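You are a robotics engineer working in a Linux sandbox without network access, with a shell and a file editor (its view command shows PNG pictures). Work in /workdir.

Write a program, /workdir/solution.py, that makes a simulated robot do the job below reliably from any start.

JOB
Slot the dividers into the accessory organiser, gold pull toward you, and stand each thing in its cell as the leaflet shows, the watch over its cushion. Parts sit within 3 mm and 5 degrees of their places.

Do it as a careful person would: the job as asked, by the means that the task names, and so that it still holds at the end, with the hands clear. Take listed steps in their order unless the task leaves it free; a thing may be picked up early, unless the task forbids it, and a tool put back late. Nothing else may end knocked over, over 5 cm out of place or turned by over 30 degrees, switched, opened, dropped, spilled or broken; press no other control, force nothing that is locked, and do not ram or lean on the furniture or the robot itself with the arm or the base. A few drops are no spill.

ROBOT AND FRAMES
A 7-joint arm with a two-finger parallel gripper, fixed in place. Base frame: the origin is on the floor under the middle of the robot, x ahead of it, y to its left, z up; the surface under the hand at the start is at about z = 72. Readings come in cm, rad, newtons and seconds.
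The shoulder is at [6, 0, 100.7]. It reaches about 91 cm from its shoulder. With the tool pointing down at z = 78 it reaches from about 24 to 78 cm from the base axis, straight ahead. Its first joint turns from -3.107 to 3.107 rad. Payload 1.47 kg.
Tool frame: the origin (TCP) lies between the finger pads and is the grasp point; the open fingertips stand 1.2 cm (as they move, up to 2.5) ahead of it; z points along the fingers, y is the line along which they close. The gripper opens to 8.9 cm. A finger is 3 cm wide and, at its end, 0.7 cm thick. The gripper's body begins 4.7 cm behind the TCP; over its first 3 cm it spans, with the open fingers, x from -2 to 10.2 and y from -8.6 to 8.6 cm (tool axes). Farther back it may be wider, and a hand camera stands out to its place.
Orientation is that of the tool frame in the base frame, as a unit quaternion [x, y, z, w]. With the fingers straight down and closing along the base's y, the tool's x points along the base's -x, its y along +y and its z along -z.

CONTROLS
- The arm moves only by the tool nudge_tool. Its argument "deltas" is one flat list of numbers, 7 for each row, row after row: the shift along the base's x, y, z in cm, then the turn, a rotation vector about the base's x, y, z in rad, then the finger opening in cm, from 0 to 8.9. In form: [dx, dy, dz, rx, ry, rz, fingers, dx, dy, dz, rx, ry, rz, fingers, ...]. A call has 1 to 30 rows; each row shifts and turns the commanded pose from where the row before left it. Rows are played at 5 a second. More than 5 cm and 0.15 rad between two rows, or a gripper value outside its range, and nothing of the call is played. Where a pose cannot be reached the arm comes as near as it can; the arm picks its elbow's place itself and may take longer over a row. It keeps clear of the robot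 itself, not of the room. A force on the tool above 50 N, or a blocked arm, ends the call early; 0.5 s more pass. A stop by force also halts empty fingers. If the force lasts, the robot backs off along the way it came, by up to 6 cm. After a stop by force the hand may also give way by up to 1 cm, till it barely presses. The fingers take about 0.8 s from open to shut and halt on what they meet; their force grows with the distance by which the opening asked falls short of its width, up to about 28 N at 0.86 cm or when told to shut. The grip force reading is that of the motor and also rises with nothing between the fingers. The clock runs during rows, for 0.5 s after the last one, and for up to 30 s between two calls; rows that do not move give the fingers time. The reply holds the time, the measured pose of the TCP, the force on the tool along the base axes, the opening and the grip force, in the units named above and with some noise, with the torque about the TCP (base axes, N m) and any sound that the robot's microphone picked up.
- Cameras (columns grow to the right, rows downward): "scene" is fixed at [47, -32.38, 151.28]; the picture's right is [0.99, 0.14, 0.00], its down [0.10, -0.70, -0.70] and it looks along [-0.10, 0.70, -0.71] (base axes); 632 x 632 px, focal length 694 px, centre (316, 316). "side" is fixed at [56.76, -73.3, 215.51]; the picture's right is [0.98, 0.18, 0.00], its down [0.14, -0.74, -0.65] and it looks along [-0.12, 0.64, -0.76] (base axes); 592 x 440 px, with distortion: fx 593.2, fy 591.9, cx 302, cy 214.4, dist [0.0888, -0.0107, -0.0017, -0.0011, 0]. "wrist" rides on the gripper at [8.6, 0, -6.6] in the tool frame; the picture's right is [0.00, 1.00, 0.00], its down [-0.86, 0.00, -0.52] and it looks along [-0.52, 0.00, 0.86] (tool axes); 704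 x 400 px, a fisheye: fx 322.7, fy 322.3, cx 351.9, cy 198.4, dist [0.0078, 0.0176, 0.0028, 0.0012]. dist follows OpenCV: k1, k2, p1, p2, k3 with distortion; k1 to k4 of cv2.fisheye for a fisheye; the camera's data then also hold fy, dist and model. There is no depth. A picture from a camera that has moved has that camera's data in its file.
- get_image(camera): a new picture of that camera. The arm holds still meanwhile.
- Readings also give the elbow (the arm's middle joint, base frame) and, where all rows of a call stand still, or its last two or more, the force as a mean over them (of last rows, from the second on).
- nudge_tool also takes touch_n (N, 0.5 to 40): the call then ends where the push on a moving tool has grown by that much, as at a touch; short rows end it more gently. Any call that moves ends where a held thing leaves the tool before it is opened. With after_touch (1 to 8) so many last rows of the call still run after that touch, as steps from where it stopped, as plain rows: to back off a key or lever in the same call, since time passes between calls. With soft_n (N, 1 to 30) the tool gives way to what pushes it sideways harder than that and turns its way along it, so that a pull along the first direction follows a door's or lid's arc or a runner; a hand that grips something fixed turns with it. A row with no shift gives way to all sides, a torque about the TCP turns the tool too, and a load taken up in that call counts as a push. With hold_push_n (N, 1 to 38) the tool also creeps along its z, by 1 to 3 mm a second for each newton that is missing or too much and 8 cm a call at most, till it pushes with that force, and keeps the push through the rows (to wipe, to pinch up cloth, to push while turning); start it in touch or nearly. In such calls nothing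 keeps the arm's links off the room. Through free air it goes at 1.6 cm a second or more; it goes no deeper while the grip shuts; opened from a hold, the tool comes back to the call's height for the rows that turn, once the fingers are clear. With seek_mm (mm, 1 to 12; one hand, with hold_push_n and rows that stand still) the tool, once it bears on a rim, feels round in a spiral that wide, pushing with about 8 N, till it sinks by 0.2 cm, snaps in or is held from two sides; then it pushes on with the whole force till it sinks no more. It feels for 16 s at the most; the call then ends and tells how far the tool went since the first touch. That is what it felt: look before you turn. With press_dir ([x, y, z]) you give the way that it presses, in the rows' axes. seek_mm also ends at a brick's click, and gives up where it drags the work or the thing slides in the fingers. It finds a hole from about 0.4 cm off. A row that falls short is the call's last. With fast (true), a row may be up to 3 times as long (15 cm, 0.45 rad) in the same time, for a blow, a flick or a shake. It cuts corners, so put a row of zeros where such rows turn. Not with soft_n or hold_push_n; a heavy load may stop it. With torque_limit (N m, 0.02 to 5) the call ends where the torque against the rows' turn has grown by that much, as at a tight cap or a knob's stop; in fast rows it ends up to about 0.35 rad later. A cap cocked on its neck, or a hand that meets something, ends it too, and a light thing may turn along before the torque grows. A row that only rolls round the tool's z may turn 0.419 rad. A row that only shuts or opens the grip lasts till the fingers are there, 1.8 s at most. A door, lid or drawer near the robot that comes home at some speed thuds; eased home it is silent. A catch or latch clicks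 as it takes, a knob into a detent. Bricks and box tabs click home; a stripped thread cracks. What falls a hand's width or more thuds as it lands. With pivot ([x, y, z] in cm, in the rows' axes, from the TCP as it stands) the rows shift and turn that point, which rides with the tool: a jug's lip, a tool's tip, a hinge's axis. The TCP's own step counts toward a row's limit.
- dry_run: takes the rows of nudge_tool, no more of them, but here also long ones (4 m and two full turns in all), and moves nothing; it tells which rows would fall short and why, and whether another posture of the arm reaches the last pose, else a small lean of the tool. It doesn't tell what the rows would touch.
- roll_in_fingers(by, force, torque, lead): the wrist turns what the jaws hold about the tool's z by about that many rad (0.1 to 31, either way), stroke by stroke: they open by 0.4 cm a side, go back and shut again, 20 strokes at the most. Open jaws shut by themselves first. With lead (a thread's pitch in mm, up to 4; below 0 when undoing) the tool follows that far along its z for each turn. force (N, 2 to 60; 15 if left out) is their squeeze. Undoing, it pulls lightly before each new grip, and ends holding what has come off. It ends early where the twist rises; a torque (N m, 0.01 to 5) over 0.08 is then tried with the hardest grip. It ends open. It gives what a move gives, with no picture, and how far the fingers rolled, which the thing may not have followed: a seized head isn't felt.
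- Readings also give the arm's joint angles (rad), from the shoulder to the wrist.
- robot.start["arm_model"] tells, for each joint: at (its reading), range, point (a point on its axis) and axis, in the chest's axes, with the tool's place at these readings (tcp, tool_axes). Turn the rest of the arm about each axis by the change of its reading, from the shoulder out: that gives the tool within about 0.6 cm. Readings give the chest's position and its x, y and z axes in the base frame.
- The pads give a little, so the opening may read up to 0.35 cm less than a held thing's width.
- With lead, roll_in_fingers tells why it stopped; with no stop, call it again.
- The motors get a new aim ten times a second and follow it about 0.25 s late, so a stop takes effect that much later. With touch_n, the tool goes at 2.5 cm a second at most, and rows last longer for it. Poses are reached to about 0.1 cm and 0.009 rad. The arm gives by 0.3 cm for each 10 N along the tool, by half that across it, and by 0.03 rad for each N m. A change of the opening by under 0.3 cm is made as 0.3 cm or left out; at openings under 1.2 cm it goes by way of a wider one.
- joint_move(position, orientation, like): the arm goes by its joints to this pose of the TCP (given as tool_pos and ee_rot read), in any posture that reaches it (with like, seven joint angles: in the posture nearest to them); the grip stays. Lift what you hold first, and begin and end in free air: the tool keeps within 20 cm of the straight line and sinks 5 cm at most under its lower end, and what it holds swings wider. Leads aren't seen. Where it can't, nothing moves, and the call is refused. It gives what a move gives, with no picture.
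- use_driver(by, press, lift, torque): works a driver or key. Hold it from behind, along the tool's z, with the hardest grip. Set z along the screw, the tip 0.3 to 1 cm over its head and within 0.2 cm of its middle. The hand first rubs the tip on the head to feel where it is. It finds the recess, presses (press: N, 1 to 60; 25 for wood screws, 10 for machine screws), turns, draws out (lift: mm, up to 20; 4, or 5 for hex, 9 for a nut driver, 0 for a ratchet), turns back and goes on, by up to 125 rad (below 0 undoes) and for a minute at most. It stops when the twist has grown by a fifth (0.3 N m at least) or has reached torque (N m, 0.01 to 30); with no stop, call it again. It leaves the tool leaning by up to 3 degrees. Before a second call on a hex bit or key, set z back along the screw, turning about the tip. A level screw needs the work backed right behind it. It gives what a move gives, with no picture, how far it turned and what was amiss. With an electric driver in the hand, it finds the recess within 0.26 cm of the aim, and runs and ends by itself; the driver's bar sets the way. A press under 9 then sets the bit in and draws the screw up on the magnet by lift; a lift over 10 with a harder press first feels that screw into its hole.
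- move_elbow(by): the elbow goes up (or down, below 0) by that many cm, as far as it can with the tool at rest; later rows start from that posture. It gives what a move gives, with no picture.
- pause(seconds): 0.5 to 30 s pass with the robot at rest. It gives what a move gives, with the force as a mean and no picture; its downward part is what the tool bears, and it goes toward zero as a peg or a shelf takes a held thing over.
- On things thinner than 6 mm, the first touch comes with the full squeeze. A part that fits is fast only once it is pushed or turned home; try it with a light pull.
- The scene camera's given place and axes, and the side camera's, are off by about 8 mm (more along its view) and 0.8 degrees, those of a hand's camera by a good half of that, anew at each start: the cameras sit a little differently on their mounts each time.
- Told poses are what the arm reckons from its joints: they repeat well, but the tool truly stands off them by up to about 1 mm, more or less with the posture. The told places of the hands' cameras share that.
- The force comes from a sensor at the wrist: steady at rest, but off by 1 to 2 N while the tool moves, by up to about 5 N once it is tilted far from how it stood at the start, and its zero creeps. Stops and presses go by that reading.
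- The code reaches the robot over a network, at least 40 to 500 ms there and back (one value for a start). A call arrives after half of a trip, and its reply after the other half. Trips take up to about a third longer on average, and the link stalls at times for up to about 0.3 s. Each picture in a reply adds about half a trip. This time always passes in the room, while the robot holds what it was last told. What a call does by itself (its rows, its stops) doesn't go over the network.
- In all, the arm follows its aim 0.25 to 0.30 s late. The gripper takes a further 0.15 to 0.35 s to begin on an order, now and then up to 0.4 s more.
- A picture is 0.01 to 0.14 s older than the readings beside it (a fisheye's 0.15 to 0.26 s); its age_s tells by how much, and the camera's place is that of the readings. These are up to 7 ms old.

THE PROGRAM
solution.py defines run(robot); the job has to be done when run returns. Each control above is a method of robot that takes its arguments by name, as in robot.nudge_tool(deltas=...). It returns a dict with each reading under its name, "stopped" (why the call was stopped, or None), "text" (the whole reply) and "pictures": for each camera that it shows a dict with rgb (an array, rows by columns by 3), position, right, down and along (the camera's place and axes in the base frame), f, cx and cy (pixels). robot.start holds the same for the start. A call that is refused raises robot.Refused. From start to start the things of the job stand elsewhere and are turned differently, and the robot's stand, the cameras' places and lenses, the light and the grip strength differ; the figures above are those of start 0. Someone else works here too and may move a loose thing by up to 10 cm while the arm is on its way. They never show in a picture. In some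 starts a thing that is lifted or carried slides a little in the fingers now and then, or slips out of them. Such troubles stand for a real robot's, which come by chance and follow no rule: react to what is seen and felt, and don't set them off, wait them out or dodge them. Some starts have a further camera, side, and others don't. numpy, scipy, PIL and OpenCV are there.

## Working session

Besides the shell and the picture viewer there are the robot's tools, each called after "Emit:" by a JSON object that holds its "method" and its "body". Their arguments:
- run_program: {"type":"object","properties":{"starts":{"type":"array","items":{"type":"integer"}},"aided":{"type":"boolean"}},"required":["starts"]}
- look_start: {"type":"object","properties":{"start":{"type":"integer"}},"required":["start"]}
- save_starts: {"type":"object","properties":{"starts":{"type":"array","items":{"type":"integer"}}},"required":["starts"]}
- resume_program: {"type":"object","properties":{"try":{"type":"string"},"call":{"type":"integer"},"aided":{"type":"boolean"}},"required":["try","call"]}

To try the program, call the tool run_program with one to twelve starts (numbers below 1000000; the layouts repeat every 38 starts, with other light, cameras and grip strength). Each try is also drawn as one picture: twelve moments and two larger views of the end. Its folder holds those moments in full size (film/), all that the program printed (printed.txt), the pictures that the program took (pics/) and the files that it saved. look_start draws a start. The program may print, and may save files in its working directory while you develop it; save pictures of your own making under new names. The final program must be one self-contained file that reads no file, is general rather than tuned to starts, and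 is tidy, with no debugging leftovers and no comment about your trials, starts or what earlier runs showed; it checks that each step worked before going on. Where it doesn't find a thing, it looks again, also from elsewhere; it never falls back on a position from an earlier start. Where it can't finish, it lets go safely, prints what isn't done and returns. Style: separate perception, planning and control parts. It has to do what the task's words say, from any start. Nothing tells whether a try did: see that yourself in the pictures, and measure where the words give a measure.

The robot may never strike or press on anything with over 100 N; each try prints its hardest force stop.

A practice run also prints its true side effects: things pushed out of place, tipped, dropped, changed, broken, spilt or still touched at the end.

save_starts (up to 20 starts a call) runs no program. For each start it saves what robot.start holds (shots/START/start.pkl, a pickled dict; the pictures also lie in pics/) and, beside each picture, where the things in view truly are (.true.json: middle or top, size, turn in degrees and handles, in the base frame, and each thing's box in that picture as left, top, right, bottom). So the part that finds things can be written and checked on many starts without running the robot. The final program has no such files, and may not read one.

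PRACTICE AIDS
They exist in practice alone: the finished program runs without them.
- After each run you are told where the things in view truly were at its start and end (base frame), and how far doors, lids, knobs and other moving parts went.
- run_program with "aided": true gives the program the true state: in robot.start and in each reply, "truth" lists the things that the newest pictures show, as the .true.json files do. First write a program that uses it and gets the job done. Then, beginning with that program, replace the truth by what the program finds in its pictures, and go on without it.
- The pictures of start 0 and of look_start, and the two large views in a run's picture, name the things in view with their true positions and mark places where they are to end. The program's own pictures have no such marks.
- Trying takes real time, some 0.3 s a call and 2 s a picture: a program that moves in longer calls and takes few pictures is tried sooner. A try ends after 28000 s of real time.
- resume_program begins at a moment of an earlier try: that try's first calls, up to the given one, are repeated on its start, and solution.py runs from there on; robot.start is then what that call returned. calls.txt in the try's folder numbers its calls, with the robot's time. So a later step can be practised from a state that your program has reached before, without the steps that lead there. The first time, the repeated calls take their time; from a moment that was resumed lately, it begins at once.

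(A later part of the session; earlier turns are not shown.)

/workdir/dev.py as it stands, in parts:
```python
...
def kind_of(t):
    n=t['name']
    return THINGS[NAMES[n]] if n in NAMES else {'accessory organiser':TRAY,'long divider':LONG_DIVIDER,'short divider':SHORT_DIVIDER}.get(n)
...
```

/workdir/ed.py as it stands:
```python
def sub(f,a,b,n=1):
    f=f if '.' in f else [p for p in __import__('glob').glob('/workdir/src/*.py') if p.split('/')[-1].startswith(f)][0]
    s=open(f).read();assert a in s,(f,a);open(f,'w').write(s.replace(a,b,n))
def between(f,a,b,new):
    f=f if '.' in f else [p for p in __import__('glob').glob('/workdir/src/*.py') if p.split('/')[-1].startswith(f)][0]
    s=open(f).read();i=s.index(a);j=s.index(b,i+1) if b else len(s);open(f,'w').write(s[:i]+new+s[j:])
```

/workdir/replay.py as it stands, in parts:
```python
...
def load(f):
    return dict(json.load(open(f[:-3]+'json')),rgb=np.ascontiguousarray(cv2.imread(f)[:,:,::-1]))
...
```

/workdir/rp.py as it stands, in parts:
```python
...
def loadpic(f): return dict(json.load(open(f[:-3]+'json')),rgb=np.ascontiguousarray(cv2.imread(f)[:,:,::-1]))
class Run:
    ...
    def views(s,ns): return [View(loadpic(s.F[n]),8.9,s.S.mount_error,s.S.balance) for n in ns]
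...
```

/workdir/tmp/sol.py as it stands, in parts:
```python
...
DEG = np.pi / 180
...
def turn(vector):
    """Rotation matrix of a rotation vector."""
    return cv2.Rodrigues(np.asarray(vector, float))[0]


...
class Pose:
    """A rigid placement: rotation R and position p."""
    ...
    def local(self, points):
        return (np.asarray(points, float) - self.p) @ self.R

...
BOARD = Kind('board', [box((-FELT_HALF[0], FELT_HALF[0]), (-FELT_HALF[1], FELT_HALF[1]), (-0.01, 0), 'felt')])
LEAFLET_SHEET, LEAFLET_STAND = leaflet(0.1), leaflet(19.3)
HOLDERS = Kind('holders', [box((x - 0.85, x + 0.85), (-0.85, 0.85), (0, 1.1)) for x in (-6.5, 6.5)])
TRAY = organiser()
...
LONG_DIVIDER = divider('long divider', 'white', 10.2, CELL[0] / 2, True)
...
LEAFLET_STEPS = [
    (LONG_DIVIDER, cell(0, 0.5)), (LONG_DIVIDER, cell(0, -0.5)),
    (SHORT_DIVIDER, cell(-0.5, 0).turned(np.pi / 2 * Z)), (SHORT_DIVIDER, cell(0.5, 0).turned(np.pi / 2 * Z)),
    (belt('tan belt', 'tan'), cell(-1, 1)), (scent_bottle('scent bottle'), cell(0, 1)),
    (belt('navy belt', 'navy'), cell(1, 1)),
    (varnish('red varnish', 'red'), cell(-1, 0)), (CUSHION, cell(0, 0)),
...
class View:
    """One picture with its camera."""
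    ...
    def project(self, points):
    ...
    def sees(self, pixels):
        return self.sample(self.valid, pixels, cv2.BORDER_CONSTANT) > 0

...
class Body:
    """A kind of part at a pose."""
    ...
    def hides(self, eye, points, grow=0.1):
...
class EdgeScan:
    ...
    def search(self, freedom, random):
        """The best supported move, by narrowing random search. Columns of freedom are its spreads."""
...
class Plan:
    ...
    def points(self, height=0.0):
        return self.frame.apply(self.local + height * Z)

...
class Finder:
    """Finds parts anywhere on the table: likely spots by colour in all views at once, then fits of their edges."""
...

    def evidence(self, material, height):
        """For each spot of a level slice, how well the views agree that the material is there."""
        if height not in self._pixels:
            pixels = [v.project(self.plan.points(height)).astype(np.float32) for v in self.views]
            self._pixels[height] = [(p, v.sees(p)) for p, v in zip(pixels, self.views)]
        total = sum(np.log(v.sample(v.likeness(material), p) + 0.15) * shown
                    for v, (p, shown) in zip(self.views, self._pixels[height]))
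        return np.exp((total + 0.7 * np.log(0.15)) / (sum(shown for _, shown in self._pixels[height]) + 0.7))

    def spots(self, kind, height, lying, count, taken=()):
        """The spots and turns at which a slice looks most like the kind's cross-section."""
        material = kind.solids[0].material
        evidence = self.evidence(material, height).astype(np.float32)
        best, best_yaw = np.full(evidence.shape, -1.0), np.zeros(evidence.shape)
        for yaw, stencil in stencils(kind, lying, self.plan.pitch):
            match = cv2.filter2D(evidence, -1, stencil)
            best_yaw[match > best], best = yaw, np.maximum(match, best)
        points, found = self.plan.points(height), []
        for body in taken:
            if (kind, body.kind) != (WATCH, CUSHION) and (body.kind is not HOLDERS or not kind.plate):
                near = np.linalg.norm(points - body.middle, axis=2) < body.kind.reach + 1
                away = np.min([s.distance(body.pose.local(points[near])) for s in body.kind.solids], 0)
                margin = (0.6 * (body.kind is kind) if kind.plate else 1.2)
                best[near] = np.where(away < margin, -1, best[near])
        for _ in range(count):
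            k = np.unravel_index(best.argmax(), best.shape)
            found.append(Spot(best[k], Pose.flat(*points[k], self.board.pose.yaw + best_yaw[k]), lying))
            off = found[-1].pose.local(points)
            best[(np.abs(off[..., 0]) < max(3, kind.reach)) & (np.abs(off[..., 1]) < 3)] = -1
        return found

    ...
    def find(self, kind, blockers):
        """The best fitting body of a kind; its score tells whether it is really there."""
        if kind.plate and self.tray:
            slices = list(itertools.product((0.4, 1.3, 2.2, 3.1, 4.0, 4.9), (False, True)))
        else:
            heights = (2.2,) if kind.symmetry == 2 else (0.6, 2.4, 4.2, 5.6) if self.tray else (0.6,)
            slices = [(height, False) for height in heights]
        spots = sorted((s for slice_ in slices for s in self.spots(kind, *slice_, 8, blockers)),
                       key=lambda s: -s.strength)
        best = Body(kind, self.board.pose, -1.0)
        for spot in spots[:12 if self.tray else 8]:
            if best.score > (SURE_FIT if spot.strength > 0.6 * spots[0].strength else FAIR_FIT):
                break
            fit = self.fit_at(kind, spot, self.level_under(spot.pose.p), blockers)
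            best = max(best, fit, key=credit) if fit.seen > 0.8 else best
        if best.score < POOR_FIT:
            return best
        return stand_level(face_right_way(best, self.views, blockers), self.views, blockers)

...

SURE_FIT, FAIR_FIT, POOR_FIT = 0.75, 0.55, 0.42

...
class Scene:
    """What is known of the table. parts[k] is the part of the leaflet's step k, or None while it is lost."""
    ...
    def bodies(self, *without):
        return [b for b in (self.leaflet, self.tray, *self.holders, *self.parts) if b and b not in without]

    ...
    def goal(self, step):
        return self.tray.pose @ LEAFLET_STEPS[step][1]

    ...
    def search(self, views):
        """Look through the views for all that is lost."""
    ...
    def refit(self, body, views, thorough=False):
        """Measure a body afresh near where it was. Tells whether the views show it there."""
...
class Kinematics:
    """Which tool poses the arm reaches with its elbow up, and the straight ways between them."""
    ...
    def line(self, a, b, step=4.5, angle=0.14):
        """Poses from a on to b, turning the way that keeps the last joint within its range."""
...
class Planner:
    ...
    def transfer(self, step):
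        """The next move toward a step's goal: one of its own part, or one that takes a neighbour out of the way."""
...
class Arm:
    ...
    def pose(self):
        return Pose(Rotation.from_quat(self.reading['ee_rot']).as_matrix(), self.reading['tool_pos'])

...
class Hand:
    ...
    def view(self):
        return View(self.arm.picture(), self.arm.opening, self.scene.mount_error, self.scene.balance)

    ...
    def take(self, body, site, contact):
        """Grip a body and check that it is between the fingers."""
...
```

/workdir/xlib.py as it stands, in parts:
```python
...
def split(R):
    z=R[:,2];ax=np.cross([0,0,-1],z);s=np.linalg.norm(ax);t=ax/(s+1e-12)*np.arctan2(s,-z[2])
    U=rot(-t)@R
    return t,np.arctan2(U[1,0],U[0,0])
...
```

```bash
cd /workdir && cat replay.py | head -40; python3 - <<'E'
import pickle,glob,collections
for f in sorted(glob.glob('runs/0[12]*/log.pkl')):
    try: L=pickle.load(open(f,'rb'))['log']
    except Exception as e: print(f,'ERR');continue
    s=[e for e in L if e['name']=='get_image' and 'search/look_all_over' in e['where']]
    if s: print(f,len(s),'truth' in s[0]['r'],end='; ')
E
```

```text
from dev import *
import json
def load(f):
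    return dict(json.load(open(f[:-3]+'json')),rgb=np.ascontiguousarray(cv2.imread(f)[:,:,::-1]))
def replay(start,x,y,yaw):
    run=glob.glob(f'runs/*_start{start}')[-1]
    F=sorted(glob.glob(run+'/pics/*_wrist.png'),key=lambda f:int(os.path.basename(f).split('_')[0]))
    S=Scene();sh=np.array([6,0,100.7])
    S.board=find_board([View(load(f)) for f in glob.glob(run+'/pics/000_s*.png')],sh,TABLE_HEIGHT)
    S.calibrate([View(load(f),8.9) for f in F[1:13]],sh)
    V=[View(load(f),8.9,S.mount_error,S.balance) for f in F[-3:]]
    R=turn(yaw*DEG*Z);S.tray=Body(TRAY,Pose(R,np.array([x,y,72.9])+R@(0,0.65,0)));p0=S.tray.pose
    S.parts=[Body(k,S.tray.pose@p) for k,p in LEAFLET_STEPS];S.divided=True
    S.refit(S.tray,V);print(start,'tray',p0.local(S.tray.pose.p),round(S.tray.pose.yaw/DEG,2))
    for k in THING_STEPS:
        S.refit(S.parts[k],V);b=S.parts[k];print(f'  {b.kind.name:18}',S.goal(k).local(b.middle)-b.kind.middle,f'{b.score:.2f}')
    return S,V
if __name__=='__main__':
    for a in sys.argv[1:]: s,x,y,w=a.split();replay(s,float(x),float(y),float(w))
runs/014_start42/log.pkl 36 True; runs/014_start61/log.pkl 24 True; runs/015_start100/log.pkl 60 True; runs/015_start101/log.pkl 60 True; runs/015_start102/log.pkl 48 True; runs/017_start3/log.pkl 12 True; runs/018_start2/log.pkl 12 True; runs/018_start3/log.pkl 12 True; runs/019_start12/log.pkl 48 True; runs/019_start2/log.pkl 72 True; runs/021_start2/log.pkl 12 True; runs/022_start109/log.pkl 60 True; runs/022_start110/log.pkl 60 True; runs/022_start111/log.pkl 48 True; runs/023_start112/log.pkl 132 True; runs/023_start113/log.pkl 120 True; runs/023_start114/log.pkl 96 True; runs/028_start128/log.pkl 36 True; runs/028_start133/log.pkl 12 True; runs/028_start137/log.pkl 12 True; runs/028_start143/log.pkl 48 True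; runs/028_start146/log.pkl 60 True; 
```

```bash
cd /workdir && python3 - <<'E'
from ed import *
sub('e_', """            pixels = [v.project(self.plan.points(height)).astype(np.float32) for v in self.views]
            self._pixels[height] = [(p, v.sees(p)) for p, v in zip(pixels, self.views)]
""", """            self._pixels[height] = [self.sighted(view, self.plan.points(height)) for view in self.views]
""")
sub('e_', """    def evidence(self, material, height):
""", """    def sighted(self, view, points):
        \"\"\"The pixels of points in a view, and which of the points it shows.\"\"\"
        pixels = view.project(points).astype(np.float32)
        shown = view.sees(pixels)
        if self.tray and OCC:
            shown[shown] = ~self.tray.hides(view.eye, points[shown])
        return pixels, shown

    def evidence(self, material, height):
""")
sub('e_', """                margin = (0.6 * (body.kind is kind) if kind.plate else 1.2)
""", """                margin = 0.6 * (body.kind is kind) if kind.plate and (body.kind is not LEAFLET_STAND or not OCC) else 1.2
""")
sub('e_', "SURE_FIT, FAIR_FIT, POOR_FIT = 0.75", "OCC=True\nSURE_FIT, FAIR_FIT, POOR_FIT = 0.75")
E
cat > drops.py <<'E'
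"""post-drop searches from dbg runs"""
from rp import *
def cases(run):
    L=pickle.load(open(run+'/log.pkl','rb'))['log']
    P=sorted(glob.glob(run+'/pics/*_wrist.png'),key=lambda f:int(os.path.basename(f).split('_')[0]))
    I=[e for e in L if e['name']=='get_image']
    pos=[np.array(json.load(open(f[:-3]+'json'))['position']) for f in P];k=0
    for e in I:
        while k<len(P) and np.linalg.norm(pos[k]-e['cam']['position'])>0.02: k+=1
        if k==len(P): return
        e['file']=P[k];k+=1
    grp=[]
    for i,e in enumerate(I):
        if 'search/look_all_over' in e['where'] and len(grp)<12: grp.append(e)
        elif grp:
            st=grp[-1]['state'];S=Scene();B=lambda k,v:v and Body(k,Pose(v[0],v[1]),v[2])
            S.mount_error,S.balance=st['mount'],st['balance'];S.board=B(BOARD,st['board']);S.leaflet=B(LEAFLET_STAND,st['leaflet']);S.tray=B(TRAY,st['tray'])
            S.holders=[B(HOLDERS,v) for v in st['holders']];S.parts=[B(k,v) for (k,_),v in zip(LEAFLET_STEPS,st['parts'])];S.divided=st.get('divided',False)
            T={(t['name'],tuple(np.round(t['centre'],0))):t for g in grp for t in g['r'].get('truth') or []}.values()
            lost=[]
            for step,b in enumerate(S.parts):
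                if b is None:
                    kind=LEAFLET_STEPS[step][0]
                    c=[np.array(t['centre']) for t in T if kind_of(t) is kind and not any(p and p.kind is kind and np.linalg.norm(p.middle-t['centre'])<1.5 for p in S.parts)]
                    if c: lost.append((kind,c[0]))
            if S.tray and lost: yield grp[0]['n'],S,[View(loadpic(g['file']),8.9,S.mount_error,S.balance) for g in grp],lost
            grp=[e] if 'search/look_all_over' in e['where'] else []
def allspots(F,kind,bl):
    slices=list(itertools.product((0.4, 1.3, 2.2, 3.1, 4.0, 4.9), (False, True))) if kind.plate else [(h,False) for h in (0.6, 2.4, 4.2, 5.6)]
    return sorted((s for slice_ in slices for s in F.spots(kind, *slice_, 8, bl)), key=lambda s: -s.strength)
def rank(sp,kind,c):
    for k,s in enumerate(sp):
        o=np.abs(s.pose.local(c))
        if (o[0]<4 and o[1]<1.5) if kind.plate else np.linalg.norm(o[:2])<2.2: return f'{k}({s.strength:.2f}/{sp[0].strength:.2f})'
    return '--'
if __name__=='__main__':
    for run in sys.argv[1:]:
        for n,S,V,lost in cases(run):
            for kind,c in lost:
                out=[]
                for sol.OCC in (False,True): out.append(rank(allspots(Finder(V,S.board,S.tray),kind,S.bodies()),kind,c))
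                print(run[5:],n,kind.name,S.tray.pose.local(c).round(0),*out,flush=True)
E
nproc; (OMP_NUM_THREADS=1 OPENBLAS_NUM_THREADS=1 timeout 560 python3 drops.py runs/014_start42 runs/014_start61 runs/015_start10? runs/017_start3 runs/018_start[23] runs/019* runs/021* runs/022_start109 > tmp/d1.txt 2>&1 & sleep 3; OMP_NUM_THREADS=1 OPENBLAS_NUM_THREADS=1 timeout 560 python3 drops.py runs/022_start11? runs/023* runs/028* > tmp/d2.txt 2>&1; wait); cat tmp/d1.txt tmp/d2.txt
```

```text
2
014_start42 115 long divider [-14. -12.   1.] 0(0.66/0.66) 0(0.66/0.66)
014_start61 394 scent bottle [43. -7.  3.] 0(0.49/0.49) 0(0.49/0.49)
014_start61 696 watch [33. 21. -0.] 0(0.49/0.49) 0(0.49/0.49)
015_start100 240 tan belt [25.  4.  2.] 0(0.67/0.67) 0(0.67/0.67)
015_start100 422 watch cushion [ 32. -13.   3.] 0(0.51/0.51) 0(0.51/0.51)
015_start100 514 white varnish [ 24. -11.   2.] 0(0.75/0.75) 0(0.75/0.75)
015_start100 688 purple ring case [15. -6.  2.] 0(0.65/0.65) 0(0.65/0.65)
015_start100 688 balm pot [14.  3.  2.] 0(0.63/0.63) 0(0.63/0.63)
015_start100 868 teal ring case [32.  5.  2.] 0(0.67/0.67) 0(0.67/0.67)
015_start101 220 scent bottle [-1.  6.  4.] 0(0.52/0.52) 0(0.55/0.55)
015_start101 429 red varnish [-0. -0.  5.] 0(0.48/0.48) 0(0.48/0.48)
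015_start101 544 white varnish [ 43. -12.   2.] 0(0.62/0.62) 0(0.62/0.62)
015_start101 655 purple ring case [-7. -6.  4.] 0(0.69/0.69) 0(0.74/0.74)
015_start101 739 balm pot [26. 10.  2.] 0(0.73/0.73) 0(0.73/0.73)
015_start102 310 tan belt [7. 6. 3.] 0(0.68/0.68) 0(0.68/0.68)
015_start102 392 scent bottle [25. 18.  1.] 0(0.53/0.53) 0(0.53/0.53)
015_start102 658 navy belt [17.  3.  2.] 0(0.73/0.73) 0(0.73/0.73)
015_start102 658 purple ring case [28. 12.  2.] 0(0.67/0.67) 0(0.67/0.67)
015_start102 992 watch [-0.  0.  5.] 0(0.31/0.31) 0(0.31/0.31)
018_start2 130 short divider [-22.   6.   2.] 0(0.72/0.72) 0(0.75/0.75)
019_start12 81 long divider [-20.   2.   4.] 0(0.59/0.59) 0(0.58/0.58)
019_start12 187 long divider [-2. -4.  4.] 0(0.70/0.70) 0(0.70/0.70)
019_start12 287 short divider [-7.  1.  6.] 0(0.57/0.57) 0(0.57/0.57)
019_start12 377 short divider [-5. -1.  6.] 0(0.44/0.44) 0(0.44/0.44)
019_start2 67 long divider [-7. -3.  4.] 0(0.61/0.61) 0(0.60/0.60)
019_start2 181 long divider [-15.  -1.   5.] 6(0.46/0.56) 3(0.46/0.52)
019_start2 243 long divider [-0. -3.  3.] 0(0.75/0.75) 0(0.76/0.76)
019_start2 308 short divider [-23.   6.   1.] 0(0.73/0.73) 0(0.74/0.74)
019_start2 357 short divider [-23.   6.   1.] 0(0.78/0.78) 0(0.78/0.78)
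019_start2 449 short divider [-23.  -6.   1.] 0(0.67/0.67) 0(0.69/0.69)
021_start2 514 short divider [-23.  -7.   2.] 0(0.69/0.69) 0(0.69/0.69)
022_start109 336 watch cushion [19. -8.  3.] 0(0.60/0.60) 0(0.60/0.60)
022_start109 483 purple ring case [24.  7.  2.] 0(0.73/0.73) 0(0.73/0.73)
022_start109 540 purple ring case [23. 12.  2.] 0(0.68/0.68) 0(0.68/0.68)
022_start109 593 purple ring case [28.  9.  2.] 0(0.69/0.69) 0(0.69/0.69)
022_start109 768 watch [14.  6.  1.] 0(0.42/0.42) 0(0.53/0.53)
022_start110 113 long divider [-14.  -7.   1.] 8(0.44/0.58) 5(0.44/0.54)
022_start110 354 navy belt [ 18. -10.   2.] 0(0.69/0.69) 0(0.69/0.69)
022_start110 412 navy belt [ 22. -14.   2.] 0(0.67/0.67) 0(0.67/0.67)
022_start110 554 white varnish [48.  1.  1.] 0(0.61/0.61) 0(0.61/0.61)
022_start110 674 purple ring case [ 4. -1.  7.] 0(0.29/0.29) 0(0.29/0.29)
022_start111 348 red varnish [15. -7.  4.] 0(0.62/0.62) 0(0.62/0.62)
022_start111 565 teal ring case [17. -1.  2.] 0(0.67/0.67) 0(0.67/0.67)
022_start111 711 watch [ 19. -14.   1.] 0(0.54/0.54) 0(0.54/0.54)
022_start111 766 watch [ 4. -3.  6.] 0(0.37/0.37) 0(0.37/0.37)
023_start112 219 tan belt [11.  1.  6.] 0(0.61/0.61) 0(0.61/0.61)
023_start112 342 navy belt [ 40. -33. -70.] -- --
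023_start112 423 red varnish [ 4. -7.  5.] 0(0.59/0.59) 0(0.60/0.60)
023_start112 549 white varnish [6. 5. 4.] 0(0.66/0.66) 0(0.67/0.67)
023_start112 654 purple ring case [ 1. -6.  3.] 0(0.65/0.65) 0(0.65/0.65)
023_start112 788 watch [ 33. -33. -70.] -- --
023_start112 860 watch [ 33. -33. -70.] -- --
023_start112 927 watch [ 33. -33. -70.] -- --
023_start112 1019 watch [ 33. -33. -70.] -- --
023_start112 1066 watch [ 33. -33. -70.] -- --
023_start112 1181 watch [ 33. -33. -70.] -- --
023_start113 243 tan belt [15.  3.  2.] 0(0.74/0.74) 0(0.74/0.74)
023_start113 313 tan belt [-6.  7.  3.] 0(0.72/0.72) 0(0.72/0.72)
023_start113 438 navy belt [16. -7.  2.] 0(0.73/0.73) 0(0.73/0.73)
023_start113 514 red varnish [-2. -8.  5.] 0(0.65/0.65) 0(0.66/0.66)
023_start113 621 white varnish [29.  2.  2.] 0(0.77/0.77) 0(0.77/0.77)
023_start113 717 teal ring case [37. -6.  2.] 0(0.72/0.72) 0(0.72/0.72)
023_start113 809 purple ring case [5. 2. 6.] 0(0.45/0.45) 0(0.45/0.45)
023_start113 1022 balm pot [15. -2.  2.] 0(0.66/0.66) 0(0.66/0.66)
023_start113 1175 watch [ 28. -16.   1.] 0(0.55/0.55) 0(0.55/0.55)
023_start113 1236 watch [ 17. -10.   1.] 0(0.57/0.57) 0(0.57/0.57)
023_start114 226 tan belt [30.  3.  2.] 0(0.72/0.72) 0(0.72/0.72)
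023_start114 298 scent bottle [-1.  6.  4.] 0(0.40/0.40) 0(0.43/0.43)
023_start114 432 red varnish [ 5. -5.  4.] 0(0.69/0.69) 0(0.70/0.70)
023_start114 535 watch cushion [34.  5.  3.] 0(0.66/0.66) 0(0.66/0.66)
023_start114 656 purple ring case [ 0. -6.  3.] 0(0.64/0.64) 0(0.64/0.64)
023_start114 784 balm pot [ 19. -16.   2.] 0(0.63/0.63) 0(0.63/0.63)
023_start114 928 teal ring case [20. 10.  2.] 0(0.66/0.66) 0(0.66/0.66)
023_start114 1055 watch [ 29. -12.   1.] 0(0.55/0.55) 0(0.55/0.55)
028_start128 170 short divider [-19.  -3.   1.] 0(0.57/0.57) 0(0.63/0.63)
028_start128 170 watch cushion [ 41. -20.   2.] 20(0.24/0.34) 21(0.24/0.34)
028_start128 359 watch cushion [ 41. -19.   3.] 11(0.27/0.32) 12(0.27/0.32)
028_start133 494 balm pot [18. 10.  2.] 0(0.80/0.80) 0(0.80/0.80)
028_start137 316 red varnish [42. 10.  2.] 0(0.70/0.70) 0(0.70/0.70)
028_start143 167 short divider [-28.   9.   1.] 0(0.68/0.68) 0(0.68/0.68)
028_start143 269 short divider [-28.  -5.   1.] 0(0.68/0.68) 0(0.68/0.68)
028_start143 538 watch cushion [29. 10.  3.] 4(0.29/0.47) 4(0.29/0.47)
028_start143 708 teal ring case [19.  8.  2.] 0(0.73/0.73) 0(0.73/0.73)
028_start146 226 tan belt [19. 10.  2.] 0(0.73/0.73) 0(0.73/0.73)
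028_start146 325 navy belt [36.  4.  2.] 0(0.64/0.64) 0(0.64/0.64)
028_start146 529 purple ring case [19.  6.  2.] 0(0.73/0.73) 0(0.73/0.73)
028_start146 609 balm pot [53.  1.  1.] 0(0.67/0.67) 0(0.67/0.67)
028_start146 660 balm pot [48.  7.  1.] 0(0.63/0.63) 0(0.63/0.63)
```

```bash
cd /workdir && python3 - <<'E'
from ed import *
sub('e_', "        if self.tray and OCC:", "        if self.tray:")
sub('e_', "OCC=True\n", "")
sub('e_', """                margin = 0.6 * (body.kind is kind) if kind.plate and (body.kind is not LEAFLET_STAND or not OCC) else 1.2
""", """                margin = 0.6 * (body.kind is kind) if kind.plate and body.kind is not LEAFLET_STAND else 1.2
""")
sub('e_', "spots[:12 if self.tray else 8]", "spots[:24 if self.tray else 8]")
E
cat > tmp/t181.py <<'E'
import sys;sys.path.insert(0,'/workdir')
from drops import *
r=Run(181);S=r.S
S.search(r.views(r.N[:12]))
R=turn(-90*DEG*Z);S.tray=Body(TRAY,Pose(R,np.array([45.7,0,72.9])+R@(0,0.65,0)))
S.refit(S.tray,r.views([522,524,526]));print(line(S.tray))
S.parts[0]=Body(LONG_DIVIDER,S.goal(0));S.parts[1]=None
kind=LONG_DIVIDER;bl=S.bodies()
for lo,hi in ((387,419),(441,474),(482,517)):
    V=r.views([n for n in r.N if lo<=n<=hi]);F=Finder(V,S.board,S.tray)
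    t0=time.time();print(len(V),rank(allspots(F,kind,bl),kind,np.array([41.4,12.4,74.4])),line(b:=F.find(kind,bl)),time.time()-t0)
S.parts[1]=b
st=pickle.load(open(sorted(glob.glob('runs/028*/log.pkl'))[0],'rb'))['start']
P=Planner(Kinematics(st),S);m=P.transfer(1);print(m and (m.final,m.cost,m.take.tool.p,m.take.leeway,m.take.opening,m.put.tool.p))
E
time python3 tmp/t181.py; grep -n "" runs/030_start181/calls.txt | sed -n '150,215p' | awk '{printf "%s %s %s | ", $1,$2,$4}'
```

```text
organiser 0.90 seen 0.0 [46.2 -0.  75. ] tilt 0
11 2(0.45/0.50) long divider 0.96 seen 3.3 [41.3 12.4 74.5] tilt 0 28.231393337249756
12 2(0.51/0.52) long divider 1.04 seen 3.5 [41.3 12.4 74.5] tilt 0 29.582606077194214
12 1(0.53/0.53) long divider 0.99 seen 4.7 [41.3 12.4 74.5] tilt 0 24.310006380081177
(True, np.float64(1.9350000000000005), array([33.88, 13.26, 76.56]), 1.1, 2.6, array([43.1 , -7.53, 77.71]))
150:150 279.3 get_image | 151:151 284.5 nudge_tool | 152:152 284.6 get_image | 153:153 286.3 nudge_tool | 154:154 288.1 nudge_tool | 155:155 291.6 nudge_tool | 156:156 293.0 nudge_tool | 157:157 295.0 nudge_tool | 158:158 296.9 nudge_tool | 159:159 300.6 nudge_tool | 160:160 301.8 nudge_tool | 161:161 302.6 nudge_tool | 162:162 306.4 nudge_tool | 163:163 307.9 joint_move | 164:164 308.9 nudge_tool | 165:165 309.0 get_image | 166:166 312.1 nudge_tool | 167:167 313.3 joint_move | 168:168 314.3 nudge_tool | 169:169 314.4 get_image | 170:170 318.3 nudge_tool | 171:171 318.4 get_image | 172:172 322.6 nudge_tool | 173:173 324.0 joint_move | 174:174 325.0 nudge_tool | 175:175 325.1 get_image | 176:176 328.8 nudge_tool | 177:177 328.9 get_image | 178:178 331.2 nudge_tool | 179:179 331.4 get_image | 180:180 334.3 nudge_tool | 181:181 335.8 joint_move | 182:182 336.9 nudge_tool | 183:183 337.0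 get_image | 184:184 339.3 nudge_tool | 185:185 339.4 get_image | 186:186 342.7 nudge_tool | 187:187 344.0 joint_move | 188:188 345.0 nudge_tool | 189:189 345.1 get_image | 190:190 350.2 nudge_tool | 191:191 351.6 joint_move | 192:192 352.6 nudge_tool | 193:193 352.7 get_image | 194:194 355.0 nudge_tool | 195:195 355.1 get_image | 196:196 357.2 nudge_tool | 197:197 358.7 joint_move | 198:198 359.7 nudge_tool | 199:199 359.8 get_image | 200:200 393.1 nudge_tool | 201:201 394.3 joint_move | 202:202 395.4 nudge_tool | 203:203 395.4 get_image | 204:204 397.3 nudge_tool | 205:205 397.4 get_image | 206:206 399.3 nudge_tool | 207:207 399.5 get_image | 208:208 402.3 nudge_tool | 209:209 402.4 get_image | 210:210 404.5 nudge_tool | 211:211 404.6 get_image | 212:212 408.5 nudge_tool | 213:213 408.6 get_image | 214:214 411.7 nudge_tool | 215:215 413.2 joint_move | 
real	1m55.988s
user	2m40.574s
sys	0m0.323s
```

```bash
cd /workdir && cat src/a_*.py && sed -n '1,99p' src/b_*.py && cat src/c_*.py
```

```text
"""Assemble the accessory organiser as its leaflet shows.

The file has five parts: geometry, the kit's catalogue, perception, planning and control.
Lengths are in cm and angles in rad. A thing's own frame has its origin in the middle of its
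foot and its z axis upright; the organiser's gold pull lies on its own -y side.
"""
import contextlib
import itertools
from dataclasses import dataclass, field, replace
from functools import cache, cached_property, partial, reduce

import cv2
import numpy as np
from scipy import ndimage
from scipy.optimize import least_squares
from scipy.spatial import ConvexHull, KDTree
from scipy.spatial.transform import Rotation

# ======================================================================================
# Geometry
# ======================================================================================

X, Y, Z = np.eye(3)
DEG = np.pi / 180


def unit(v):
    return v / (np.linalg.norm(v, axis=-1, keepdims=True) + 1e-12)


def wrap(angle, period=2 * np.pi):
    return (angle + period / 2) % period - period / 2


def turn(vector):
    """Rotation matrix of a rotation vector."""
    return cv2.Rodrigues(np.asarray(vector, float))[0]


def turn_vector(matrix):
    return Rotation.from_matrix(matrix).as_rotvec()


def swing(a, b):
    """Shortest rotation vector that takes direction a to direction b."""
    axis = np.cross(a, b)
    sine = np.linalg.norm(axis)
    return axis / (sine + 1e-12) * np.arctan2(sine, np.dot(a, b))


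class Pose:
    """A rigid placement: rotation R and position p."""

    def __init__(self, R=None, p=(0, 0, 0)):
        self.R = np.eye(3) if R is None else np.asarray(R, float)
        self.p = np.array(p, float)

    @staticmethod
    def flat(x, y, z=0.0, yaw=0.0):
        return Pose(turn(yaw * Z), (x, y, z))

    def __matmul__(self, other):
        return Pose(self.R @ other.R, self.R @ other.p + self.p)

    def inv(self):
        return Pose(self.R.T, -self.R.T @ self.p)

    def apply(self, points):
        return np.asarray(points, float) @ self.R.T + self.p

    def local(self, points):
        return (np.asarray(points, float) - self.p) @ self.R

    def shifted(self, offset):
        return Pose(self.R, self.p + offset)

    def turned(self, vector, about=None):
        """This pose rotated about a point, by default its own origin."""
        about = self.p if about is None else about
        rotation = turn(vector)
        return Pose(rotation @ self.R, about + rotation @ (self.p - about))

    def levelled(self, about=None):
        return self.turned(swing(self.R[:, 2], Z), about)

    @property
    def yaw(self):
        upright = turn(swing(self.R[:, 2], Z)) @ self.R
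        return np.arctan2(upright[1, 0], upright[0, 0])

    @property
    def tilt(self):
        return np.arccos(np.clip(self.R[2, 2], -1, 1))

    def gap_to(self, other):
        """Distance and angle to another pose."""
        return np.linalg.norm(other.p - self.p), np.linalg.norm(turn_vector(other.R @ self.R.T))


class Solid:
    """A convex body, given by its corner points."""

    def __init__(self, points, material=None):
        hull = ConvexHull(points)
        self.points = np.asarray(points, float)[hull.vertices]
        self.planes = np.unique(hull.equations.round(4), axis=0).astype(np.float32)
        self.material = material
        self.centre = (self.points.min(0) + self.points.max(0)) / 2
        self.radius = np.linalg.norm(self.points - self.centre, axis=1).max()

    def distance(self, points):
        """Signed distance to the nearest face plane: negative inside, never too large outside."""
        return (points @ self.planes[:, :3].T + self.planes[:, 3]).max(-1)

    def skin(self, spacing):
        """Points spread over the surface, edges included."""
        rows = []
        for corners in self.points[ConvexHull(self.points).simplices]:
            count = int(np.linalg.norm(corners - np.roll(corners, 1, 0), axis=1).max() / spacing) + 2
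            u, v = np.triu_indices(count)
            rows.append(np.stack([u, v - u, count - 1 - v], 1) / (count - 1) @ corners)
        points = np.vstack([self.points, *rows])
        return points[np.unique((points / (spacing, spacing, 0.6 * spacing)).round(), axis=0, return_index=True)[1]]

    def crossed(self, eye, points, grow=0.0):
        """Which of the segments from the eye to the points pass through the body."""
        normals = self.planes[:, :3]
        start = normals @ eye.astype(np.float32) + self.planes[:, 3] - np.float32(grow)
        rate = (points - eye).astype(np.float32) @ normals.T
        rate[np.abs(rate) < 1e-6] = 1e-6
        t = -start / rate
        enter = np.where(rate < 0, t, 0).max(1)
        leave = np.where(rate > 0, t, 1).min(1)
        return enter < np.minimum(leave, 1)


def box(xs, ys, zs, material=None):
    return Solid(np.array(list(itertools.product(xs, ys, zs)), float), material)


def circle(radius, z, count=32):
    a = np.arange(count) * 2 * np.pi / count
    return np.stack([radius * np.cos(a), radius * np.sin(a), np.full(count, float(z))], 1)


def rounded_square(half, corner, z, count=5):
    quarter = np.linspace(0, np.pi / 2, count)
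    arc = np.stack([half - corner + corner * np.cos(quarter), half - corner + corner * np.sin(quarter),
                    np.full(count, float(z))], 1)
    return np.vstack([arc @ turn(k * np.pi / 2 * Z).T for k in range(4)])


def lathe(profile, material=None):
    """A round body from (radius, height) pairs."""
    return Solid(np.vstack([circle(r, z) for r, z in profile]), material)


def square_column(profile, material=None):
    """A body with rounded upright edges from (half width, corner radius, height) triples."""
    return Solid(np.vstack([rounded_square(*row) for row in profile]), material)


def resample(path, count, lengths=None):
    """Evenly spaced points on a closed polygon, with their tangents."""
    step = np.roll(path, -1, 0) - path
    lengths = np.linalg.norm(step, axis=1) if lengths is None else lengths
    ends = np.cumsum(lengths)
    at = (np.arange(count) + 0.5) * ends[-1] / count
    k = np.searchsorted(ends, at)
    part = 1 - (ends[k] - at) / lengths[k]
    return path[k] + step[k] * part[:, None], unit(step[k])


# ======================================================================================
# Catalogue: the kit's parts and where the leaflet puts them
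# ======================================================================================

TABLE_HEIGHT = 72.0
BOARD_HALF = np.array([44.0, 16.5])
FELT_HALF = BOARD_HALF - 0.6
BOARD_THICKNESS = 0.9
TRAY_HALF = np.array([10.9, 9.7])
TRAY_WALL, TRAY_HEIGHT, TRAY_FLOOR = 0.6, 4.3, 1.3
CELL = np.array([7.0, 6.2])
DIVIDER_HEIGHT, DIVIDER_THICKNESS = 3.0, 0.4
LEAFLET_HALF_WIDTH, LEAFLET_LENGTH, LEAFLET_LEAN = 20.9, 30.7, 30 * DEG


@dataclass
class Mark:
    """A closed curve on a surface: a step in shade, or a thin line (ridge)."""
    path: np.ndarray
    ridge: bool = False
    weight: float = 1.0


@dataclass
class Hold:
    """A way to grip: the stretch of an axis that the pads may bear on, and the width across it."""
    low: float
    high: float
    width: float
    axis: Pose = field(default_factory=Pose)  # its z is the gripped axis, its y the closing direction
    cost: float = 0.0
    pitches: range = range(-168, 181, 12)  # of the fingers against the axis, in degrees


def end_to_end(height, radius):
    """A hold on the foot and the top of a thing that lies on its side."""
    return Hold(-radius, radius, height, Pose(turn(np.pi / 2 * X), height / 2 * Z), 1.5, range(-24, 25, 24))


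@dataclass(eq=False)
class Kind:
    name: str
    solids: list
    marks: list = field(default_factory=list)
    symmetry: int = 1  # turns about its axis that look alike; 0 for a round thing
    holds: list = field(default_factory=list)
    bore: float = 0.0  # radius of a hole along the axis
    coiled: bool = False
    drum: bool = False  # looks much the same either way up
    give: float = 0.15  # by how much less than its width a grip on it reads
    plate: bool = False
    streaks: list = field(default_factory=list)  # upright ones that tell which edge is up: middle and half length

    def __post_init__(self):
        self.points = np.vstack([s.points for s in self.solids])
        self.height = self.points[:, 2].max()
        self.middle = np.array([0, 0, self.height / 2])
        self.reach = np.linalg.norm(self.points - self.middle, axis=1).max()
        self.pale = not self.plate and self.solids[0].material in ('white', 'grey')

    @cached_property
    def skin(self):
        return np.vstack([s.skin(max(0.4, self.reach / 25)) for s in self.solids])


def spiral(first, last, z):
    """One turn about the axis, from the +x side round to it, with a changing radius."""
    ring = circle(1, z, 48)
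    ring[:, :2] *= np.linspace(first, last, len(ring))[:, None]
    return ring


def belt(name, material):
    buckle = np.array([(2.3, y, z) for y, z in ((-1.07, 0.35), (1.07, 0.35), (1.07, 3.6), (-1.07, 3.6))])
    return Kind(name, [Solid(np.vstack([spiral(2.11, 2.39, z) for z in (0, 4)]), material)],
                [Mark(spiral(2.11, 2.39, 4)), Mark(spiral(0.61, 0.89, 4)), Mark(buckle, True, 2.0)],
                1, [Hold(0.0, 4.0, 5.0), end_to_end(4.0, 2.1)], coiled=True, drum=True)


def varnish(name, material):
    return Kind(name, [lathe([(1.4, 0), (1.72, 0.24), (1.72, 2.85), (1.32, 3.4), (0.77, 3.82)], material),
                       lathe([(0.77, 3.82), (0.66, 7.2)], 'black')],
                [], 0, [Hold(4.0, 7.2, 1.6), Hold(0.3, 2.9, 3.45), end_to_end(7.2, 0.6)])


def scent_bottle(name):
    return Kind(name, [square_column([(1.9, 0.47, 0), (1.9, 0.47, 4.5), (1.14, 0.47, 5.3)], 'amber'),
                       lathe([(1.07, 5.3), (1.07, 7.2)], 'gold')],
                [Mark(circle(1.07, 7.2))], 4, [Hold(0.3, 4.5, 3.8), end_to_end(7.2, 1.0)])


def cushion(name):
    return Kind(name, [lathe([(2.53, 0), (2.53, 3.2)], 'grey'), lathe([(1.9, 3.2), (1.9, 5.35), (1.5, 6)], 'grey')],
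                [Mark(circle(2.53, 3.2)), Mark(circle(1.5, 6))], 0,
                [Hold(3.3, 5.35, 3.8), Hold(0.3, 3.2, 5.05), end_to_end(6.0, 1.5)], give=0.4)




# ======================================================================================
# Perception
# ======================================================================================

# The hand camera's nominal place in the tool frame (columns: right, down, along).
CAMERA_MOUNT = Pose(turn(-0.5435 * Y) @ np.stack([Y, -X, Z], 1), (8.64, -0.03, -6.65))


def fingertip_lead(opening):
    """How far the fingertips stand ahead of the TCP; the fingers swing on links."""
    return 1.2 + np.sqrt(5.5 ** 2 - (opening / 2 - 0.85) ** 2) - np.sqrt(5.5 ** 2 - 3.6 ** 2)


def finger_solids(opening):
    """The pads, fingers and links of the hand, in the tool frame."""
    tip, solids = fingertip_lead(opening), []
    for side in (-1, 1):
        def y(offset):
            return side * (opening / 2 + offset)
        solids += [box((-1.5, 1.5), (y(0), y(0.7)), (tip - 4, tip)),
                   box((-1.4, 1.4), (y(0), y(1.5)), (tip - 5.5, tip - 0.7)),
                   Solid([(x, *yz) for x in (-1.6, 1.6) for yz in
                          ((y(0.5), tip - 4.0), (y(2.0), tip - 4.0), (y(4.2), -5.5), (y(4.2), -8), (0, -8))])]
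    return solids


COLOUR_PITCH, COLOUR_ORIGIN, COLOUR_BINS = np.array([0.15, 0.02, 0.02]), np.array([-2.1, -1.2, -1.5]), (27, 150, 120)


@cache
def likeness_tables():
    """For each material and colour: how that material compares with the likeliest one, from 0 to 1."""
    colours = np.indices(COLOUR_BINS, np.float32).reshape(3, -1).T * np.float32(COLOUR_PITCH)

    def odds(mean, triangle):
        root = np.zeros((3, 3), np.float32)
        root[np.tril_indices(3)] = triangle
        off = (((colours - np.float32(mean - COLOUR_ORIGIN)) @ np.linalg.inv(root).T) ** 2).sum(1)
        return (1 + off / 6) ** -4.5 / np.linalg.det(root)
    best = reduce(np.maximum, itertools.starmap(odds, PALETTE.values()), 0.5)
    return {material: np.sqrt(odds(*spread) / best).astype(np.float16) for material, spread in PALETTE.items()}


class View:
    """One picture with its camera."""

    def __init__(self, picture, opening=None, mount_error=np.zeros(6), balance=np.zeros(3)):
        self.rgb = picture['rgb']
        self.focal = np.array([picture['f'], picture.get('fy', picture['f'])])
        self.centre = np.array([picture['cx'], picture['cy']])
        self.fisheye = picture.get('model') == 'fisheye'
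        self.dist = np.array(picture.get('dist', np.zeros(5)), float)
        axes = np.stack([picture['right'], picture['down'], picture['along']], 1)
        self.told = Pose(Rotation.from_matrix(axes).as_matrix(), picture['position'])
        self.tool = self.told @ CAMERA_MOUNT.inv()
        self.opening = opening
        self.correct(mount_error, balance)

    def correct(self, mount_error, balance):
        """Take account of how the camera sits on its mount, and of the felt's colour in its pictures."""
        self.camera = self.told @ Pose(turn(mount_error[3:]), mount_error[:3])
        self.eye = self.camera.p
        self.balance = balance
        self._valid = self._colours = self._bins = None
        self._maps = {}

    def project(self, points):
        q = self.camera.local(points)
        r = np.hypot(q[..., 0], q[..., 1]) + 1e-9
        k = self.dist
        if self.fisheye:
            t = np.arctan2(r, q[..., 2])
            s = t * t
            scale = t * (1 + s * (k[0] + s * (k[1] + s * (k[2] + s * k[3])))) / r
        else:
            depth = np.maximum(q[..., 2], 1e-3)
            s = np.minimum((r / depth) ** 2, 1.0)
            scale = (1 + s * (k[0] + s * k[1])) / depth
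        return q[..., :2] * scale[..., None] * self.focal + self.centre

    def directions(self, pixels):
        """Unit rays of a fisheye's pixels, in the camera's frame."""
        xy = (pixels - self.centre) / self.focal
        r = np.linalg.norm(xy, axis=1) + 1e-9
        t, k = r.copy(), self.dist
        for _ in range(12):
            s = t * t
            t = r / (1 + s * (k[0] + s * (k[1] + s * (k[2] + s * k[3]))))
        return np.column_stack([xy * (np.sin(t) / r)[:, None], np.cos(t)])

    @property
    def valid(self):
        """Mask of the pixels that show the room rather than the hand or the lens's rim."""
        if self._valid is None:
            mask = np.zeros(self.rgb.shape[:2], np.uint8)
            mask[2:-2, 2:-2] = 1
            if self.fisheye:
                mask &= cv2.circle(np.zeros_like(mask), self.centre.astype(int), 340, 1, -1)
            if self.opening is not None:
                for solid in finger_solids(self.opening):
                    pixels = self.project(self.tool.apply(solid.points))
                    outline = cv2.convexHull(pixels.round().astype(np.int32))
                    cv2.fillConvexPoly(mask, outline, 0)
                    cv2.polylines(mask, [outline], True, 0, 9)
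            self._valid = mask
        return self._valid

    @staticmethod
    def sample(image, pixels, border=cv2.BORDER_REPLICATE):
        grid = pixels.astype(np.float32).reshape(-1, pixels.shape[-2] if pixels.ndim > 2 else 1, 2)
        values = cv2.remap(image, grid, None, cv2.INTER_LINEAR, borderMode=border)
        return values.reshape(pixels.shape[:-1] + image.shape[2:])

    def sees(self, pixels):
        return self.sample(self.valid, pixels, cv2.BORDER_CONSTANT) > 0

    def colours(self, blur=0.7):
        """Brightness and two colour ratios on a log scale, so that shade shifts only the first."""
        if self._colours is None:
            log = np.log(cv2.GaussianBlur(self.rgb.astype(np.float32), (0, 0), 0.7) + 12)
            self._colours = log @ np.array([[1 / 3, 1, 0], [1 / 3, -1, -1], [1 / 3, 0, 1]], np.float32)
        return cv2.GaussianBlur(self._colours, (5, 5), np.sqrt(blur ** 2 - 0.7 ** 2)) if blur > 0.8 else self._colours

    def likeness(self, material):
        """How much each pixel looks like a material. Only the last two maps are kept, as they are large."""
        if self._bins is None:
            bins = np.rint((self.colours() - self.balance - COLOUR_ORIGIN) / COLOUR_PITCH).astype(int)
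            self._bins = np.ravel_multi_index(bins.transpose(2, 0, 1), COLOUR_BINS, 'clip').astype(np.int32)
        if material not in self._maps:
            self._maps = dict(list(self._maps.items())[-1:])
            self._maps[material] = likeness_tables()[material][self._bins].astype(np.float32)
        return self._maps[material]


def match_features(views):
    """Ray pairs of the same spots in different hand pictures: (view i, view j, ray i, ray j)."""
    sift = cv2.SIFT_create(2000, contrastThreshold=0.012, enable_precise_upscale=True)
    features = []
    for view in views:
        grey = np.sqrt(cv2.cvtColor(view.rgb, cv2.COLOR_RGB2GRAY) * 255.0).astype(np.uint8)
        keys, text = sift.detectAndCompute(grey, cv2.erode(view.valid, np.ones((15, 15), np.uint8)))
        features.append((view.directions(np.array([k.pt for k in keys])), unit(np.sqrt(text))))
    pairs = []
    for i, j in itertools.combinations(range(len(views)), 2):
        if np.linalg.norm(views[i].eye - views[j].eye) < 3:
            continue
        likeness = features[i][1] @ features[j][1].T
        best = likeness.argmax(1)
        second, first = np.partition(likeness, -2, axis=1)[:, -2:].T
        good = (likeness.argmax(0)[best] == np.arange(len(best))) & (1 - first < 0.64 * (1 - second))
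        pairs.append(np.column_stack([np.tile([i, j], (good.sum(), 1)), features[i][0][good],
                                      features[j][0][best[good]]]))
    return np.vstack(pairs)


def intersect_rays(views, pairs, error):
    """For each ray pair under a mount error: its miss in pixels, its crossing and the lesser range."""
    cameras = [v.told @ Pose(turn(error[3:]), error[:3]) for v in views]
    R, p = np.array([c.R for c in cameras]), np.array([c.p for c in cameras])
    i, j = pairs[:, 0].astype(int), pairs[:, 1].astype(int)
    a, b = np.einsum('nij,nj->ni', R[i], pairs[:, 2:5]), np.einsum('nij,nj->ni', R[j], pairs[:, 5:8])
    base = p[j] - p[i]
    lever = np.sqrt((np.cross(base, a) ** 2).sum(1) + (np.cross(base, b) ** 2).sum(1))
    miss = (np.cross(a, b) * base).sum(1) / lever * views[0].focal[0]
    cosine, along_a, along_b = (a * b).sum(1), (a * base).sum(1), (b * base).sum(1)
    range_a = (along_a - cosine * along_b) / (1 - cosine ** 2 + 1e-9)
    range_b = (cosine * along_a - along_b) / (1 - cosine ** 2 + 1e-9)
    return miss, p[i] + a * range_a[:, None], np.minimum(range_a, range_b)


def calibrate_mount(views):
    """How the hand camera sits on its mount, and the cloud of spots that this was found from."""
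    pairs, error = match_features(views), np.zeros(6)
    spread = np.array([0.5, 0.5, 0.6, 0.01, 0.01, 0.01])
    miss, _, distance = intersect_rays(views, pairs, error)
    pairs = pairs[(np.abs(miss) < 15) & (distance > 8)]
    for scale in (3.0, 1.0, 0.4):
        error = least_squares(lambda e: np.r_[intersect_rays(views, pairs, e)[0], 0.2 * e / spread], error,
                              loss='cauchy', f_scale=scale, x_scale=spread).x
    miss, cloud, _ = intersect_rays(views, pairs, error)
    return error, cloud[np.abs(miss) < 0.7]
```

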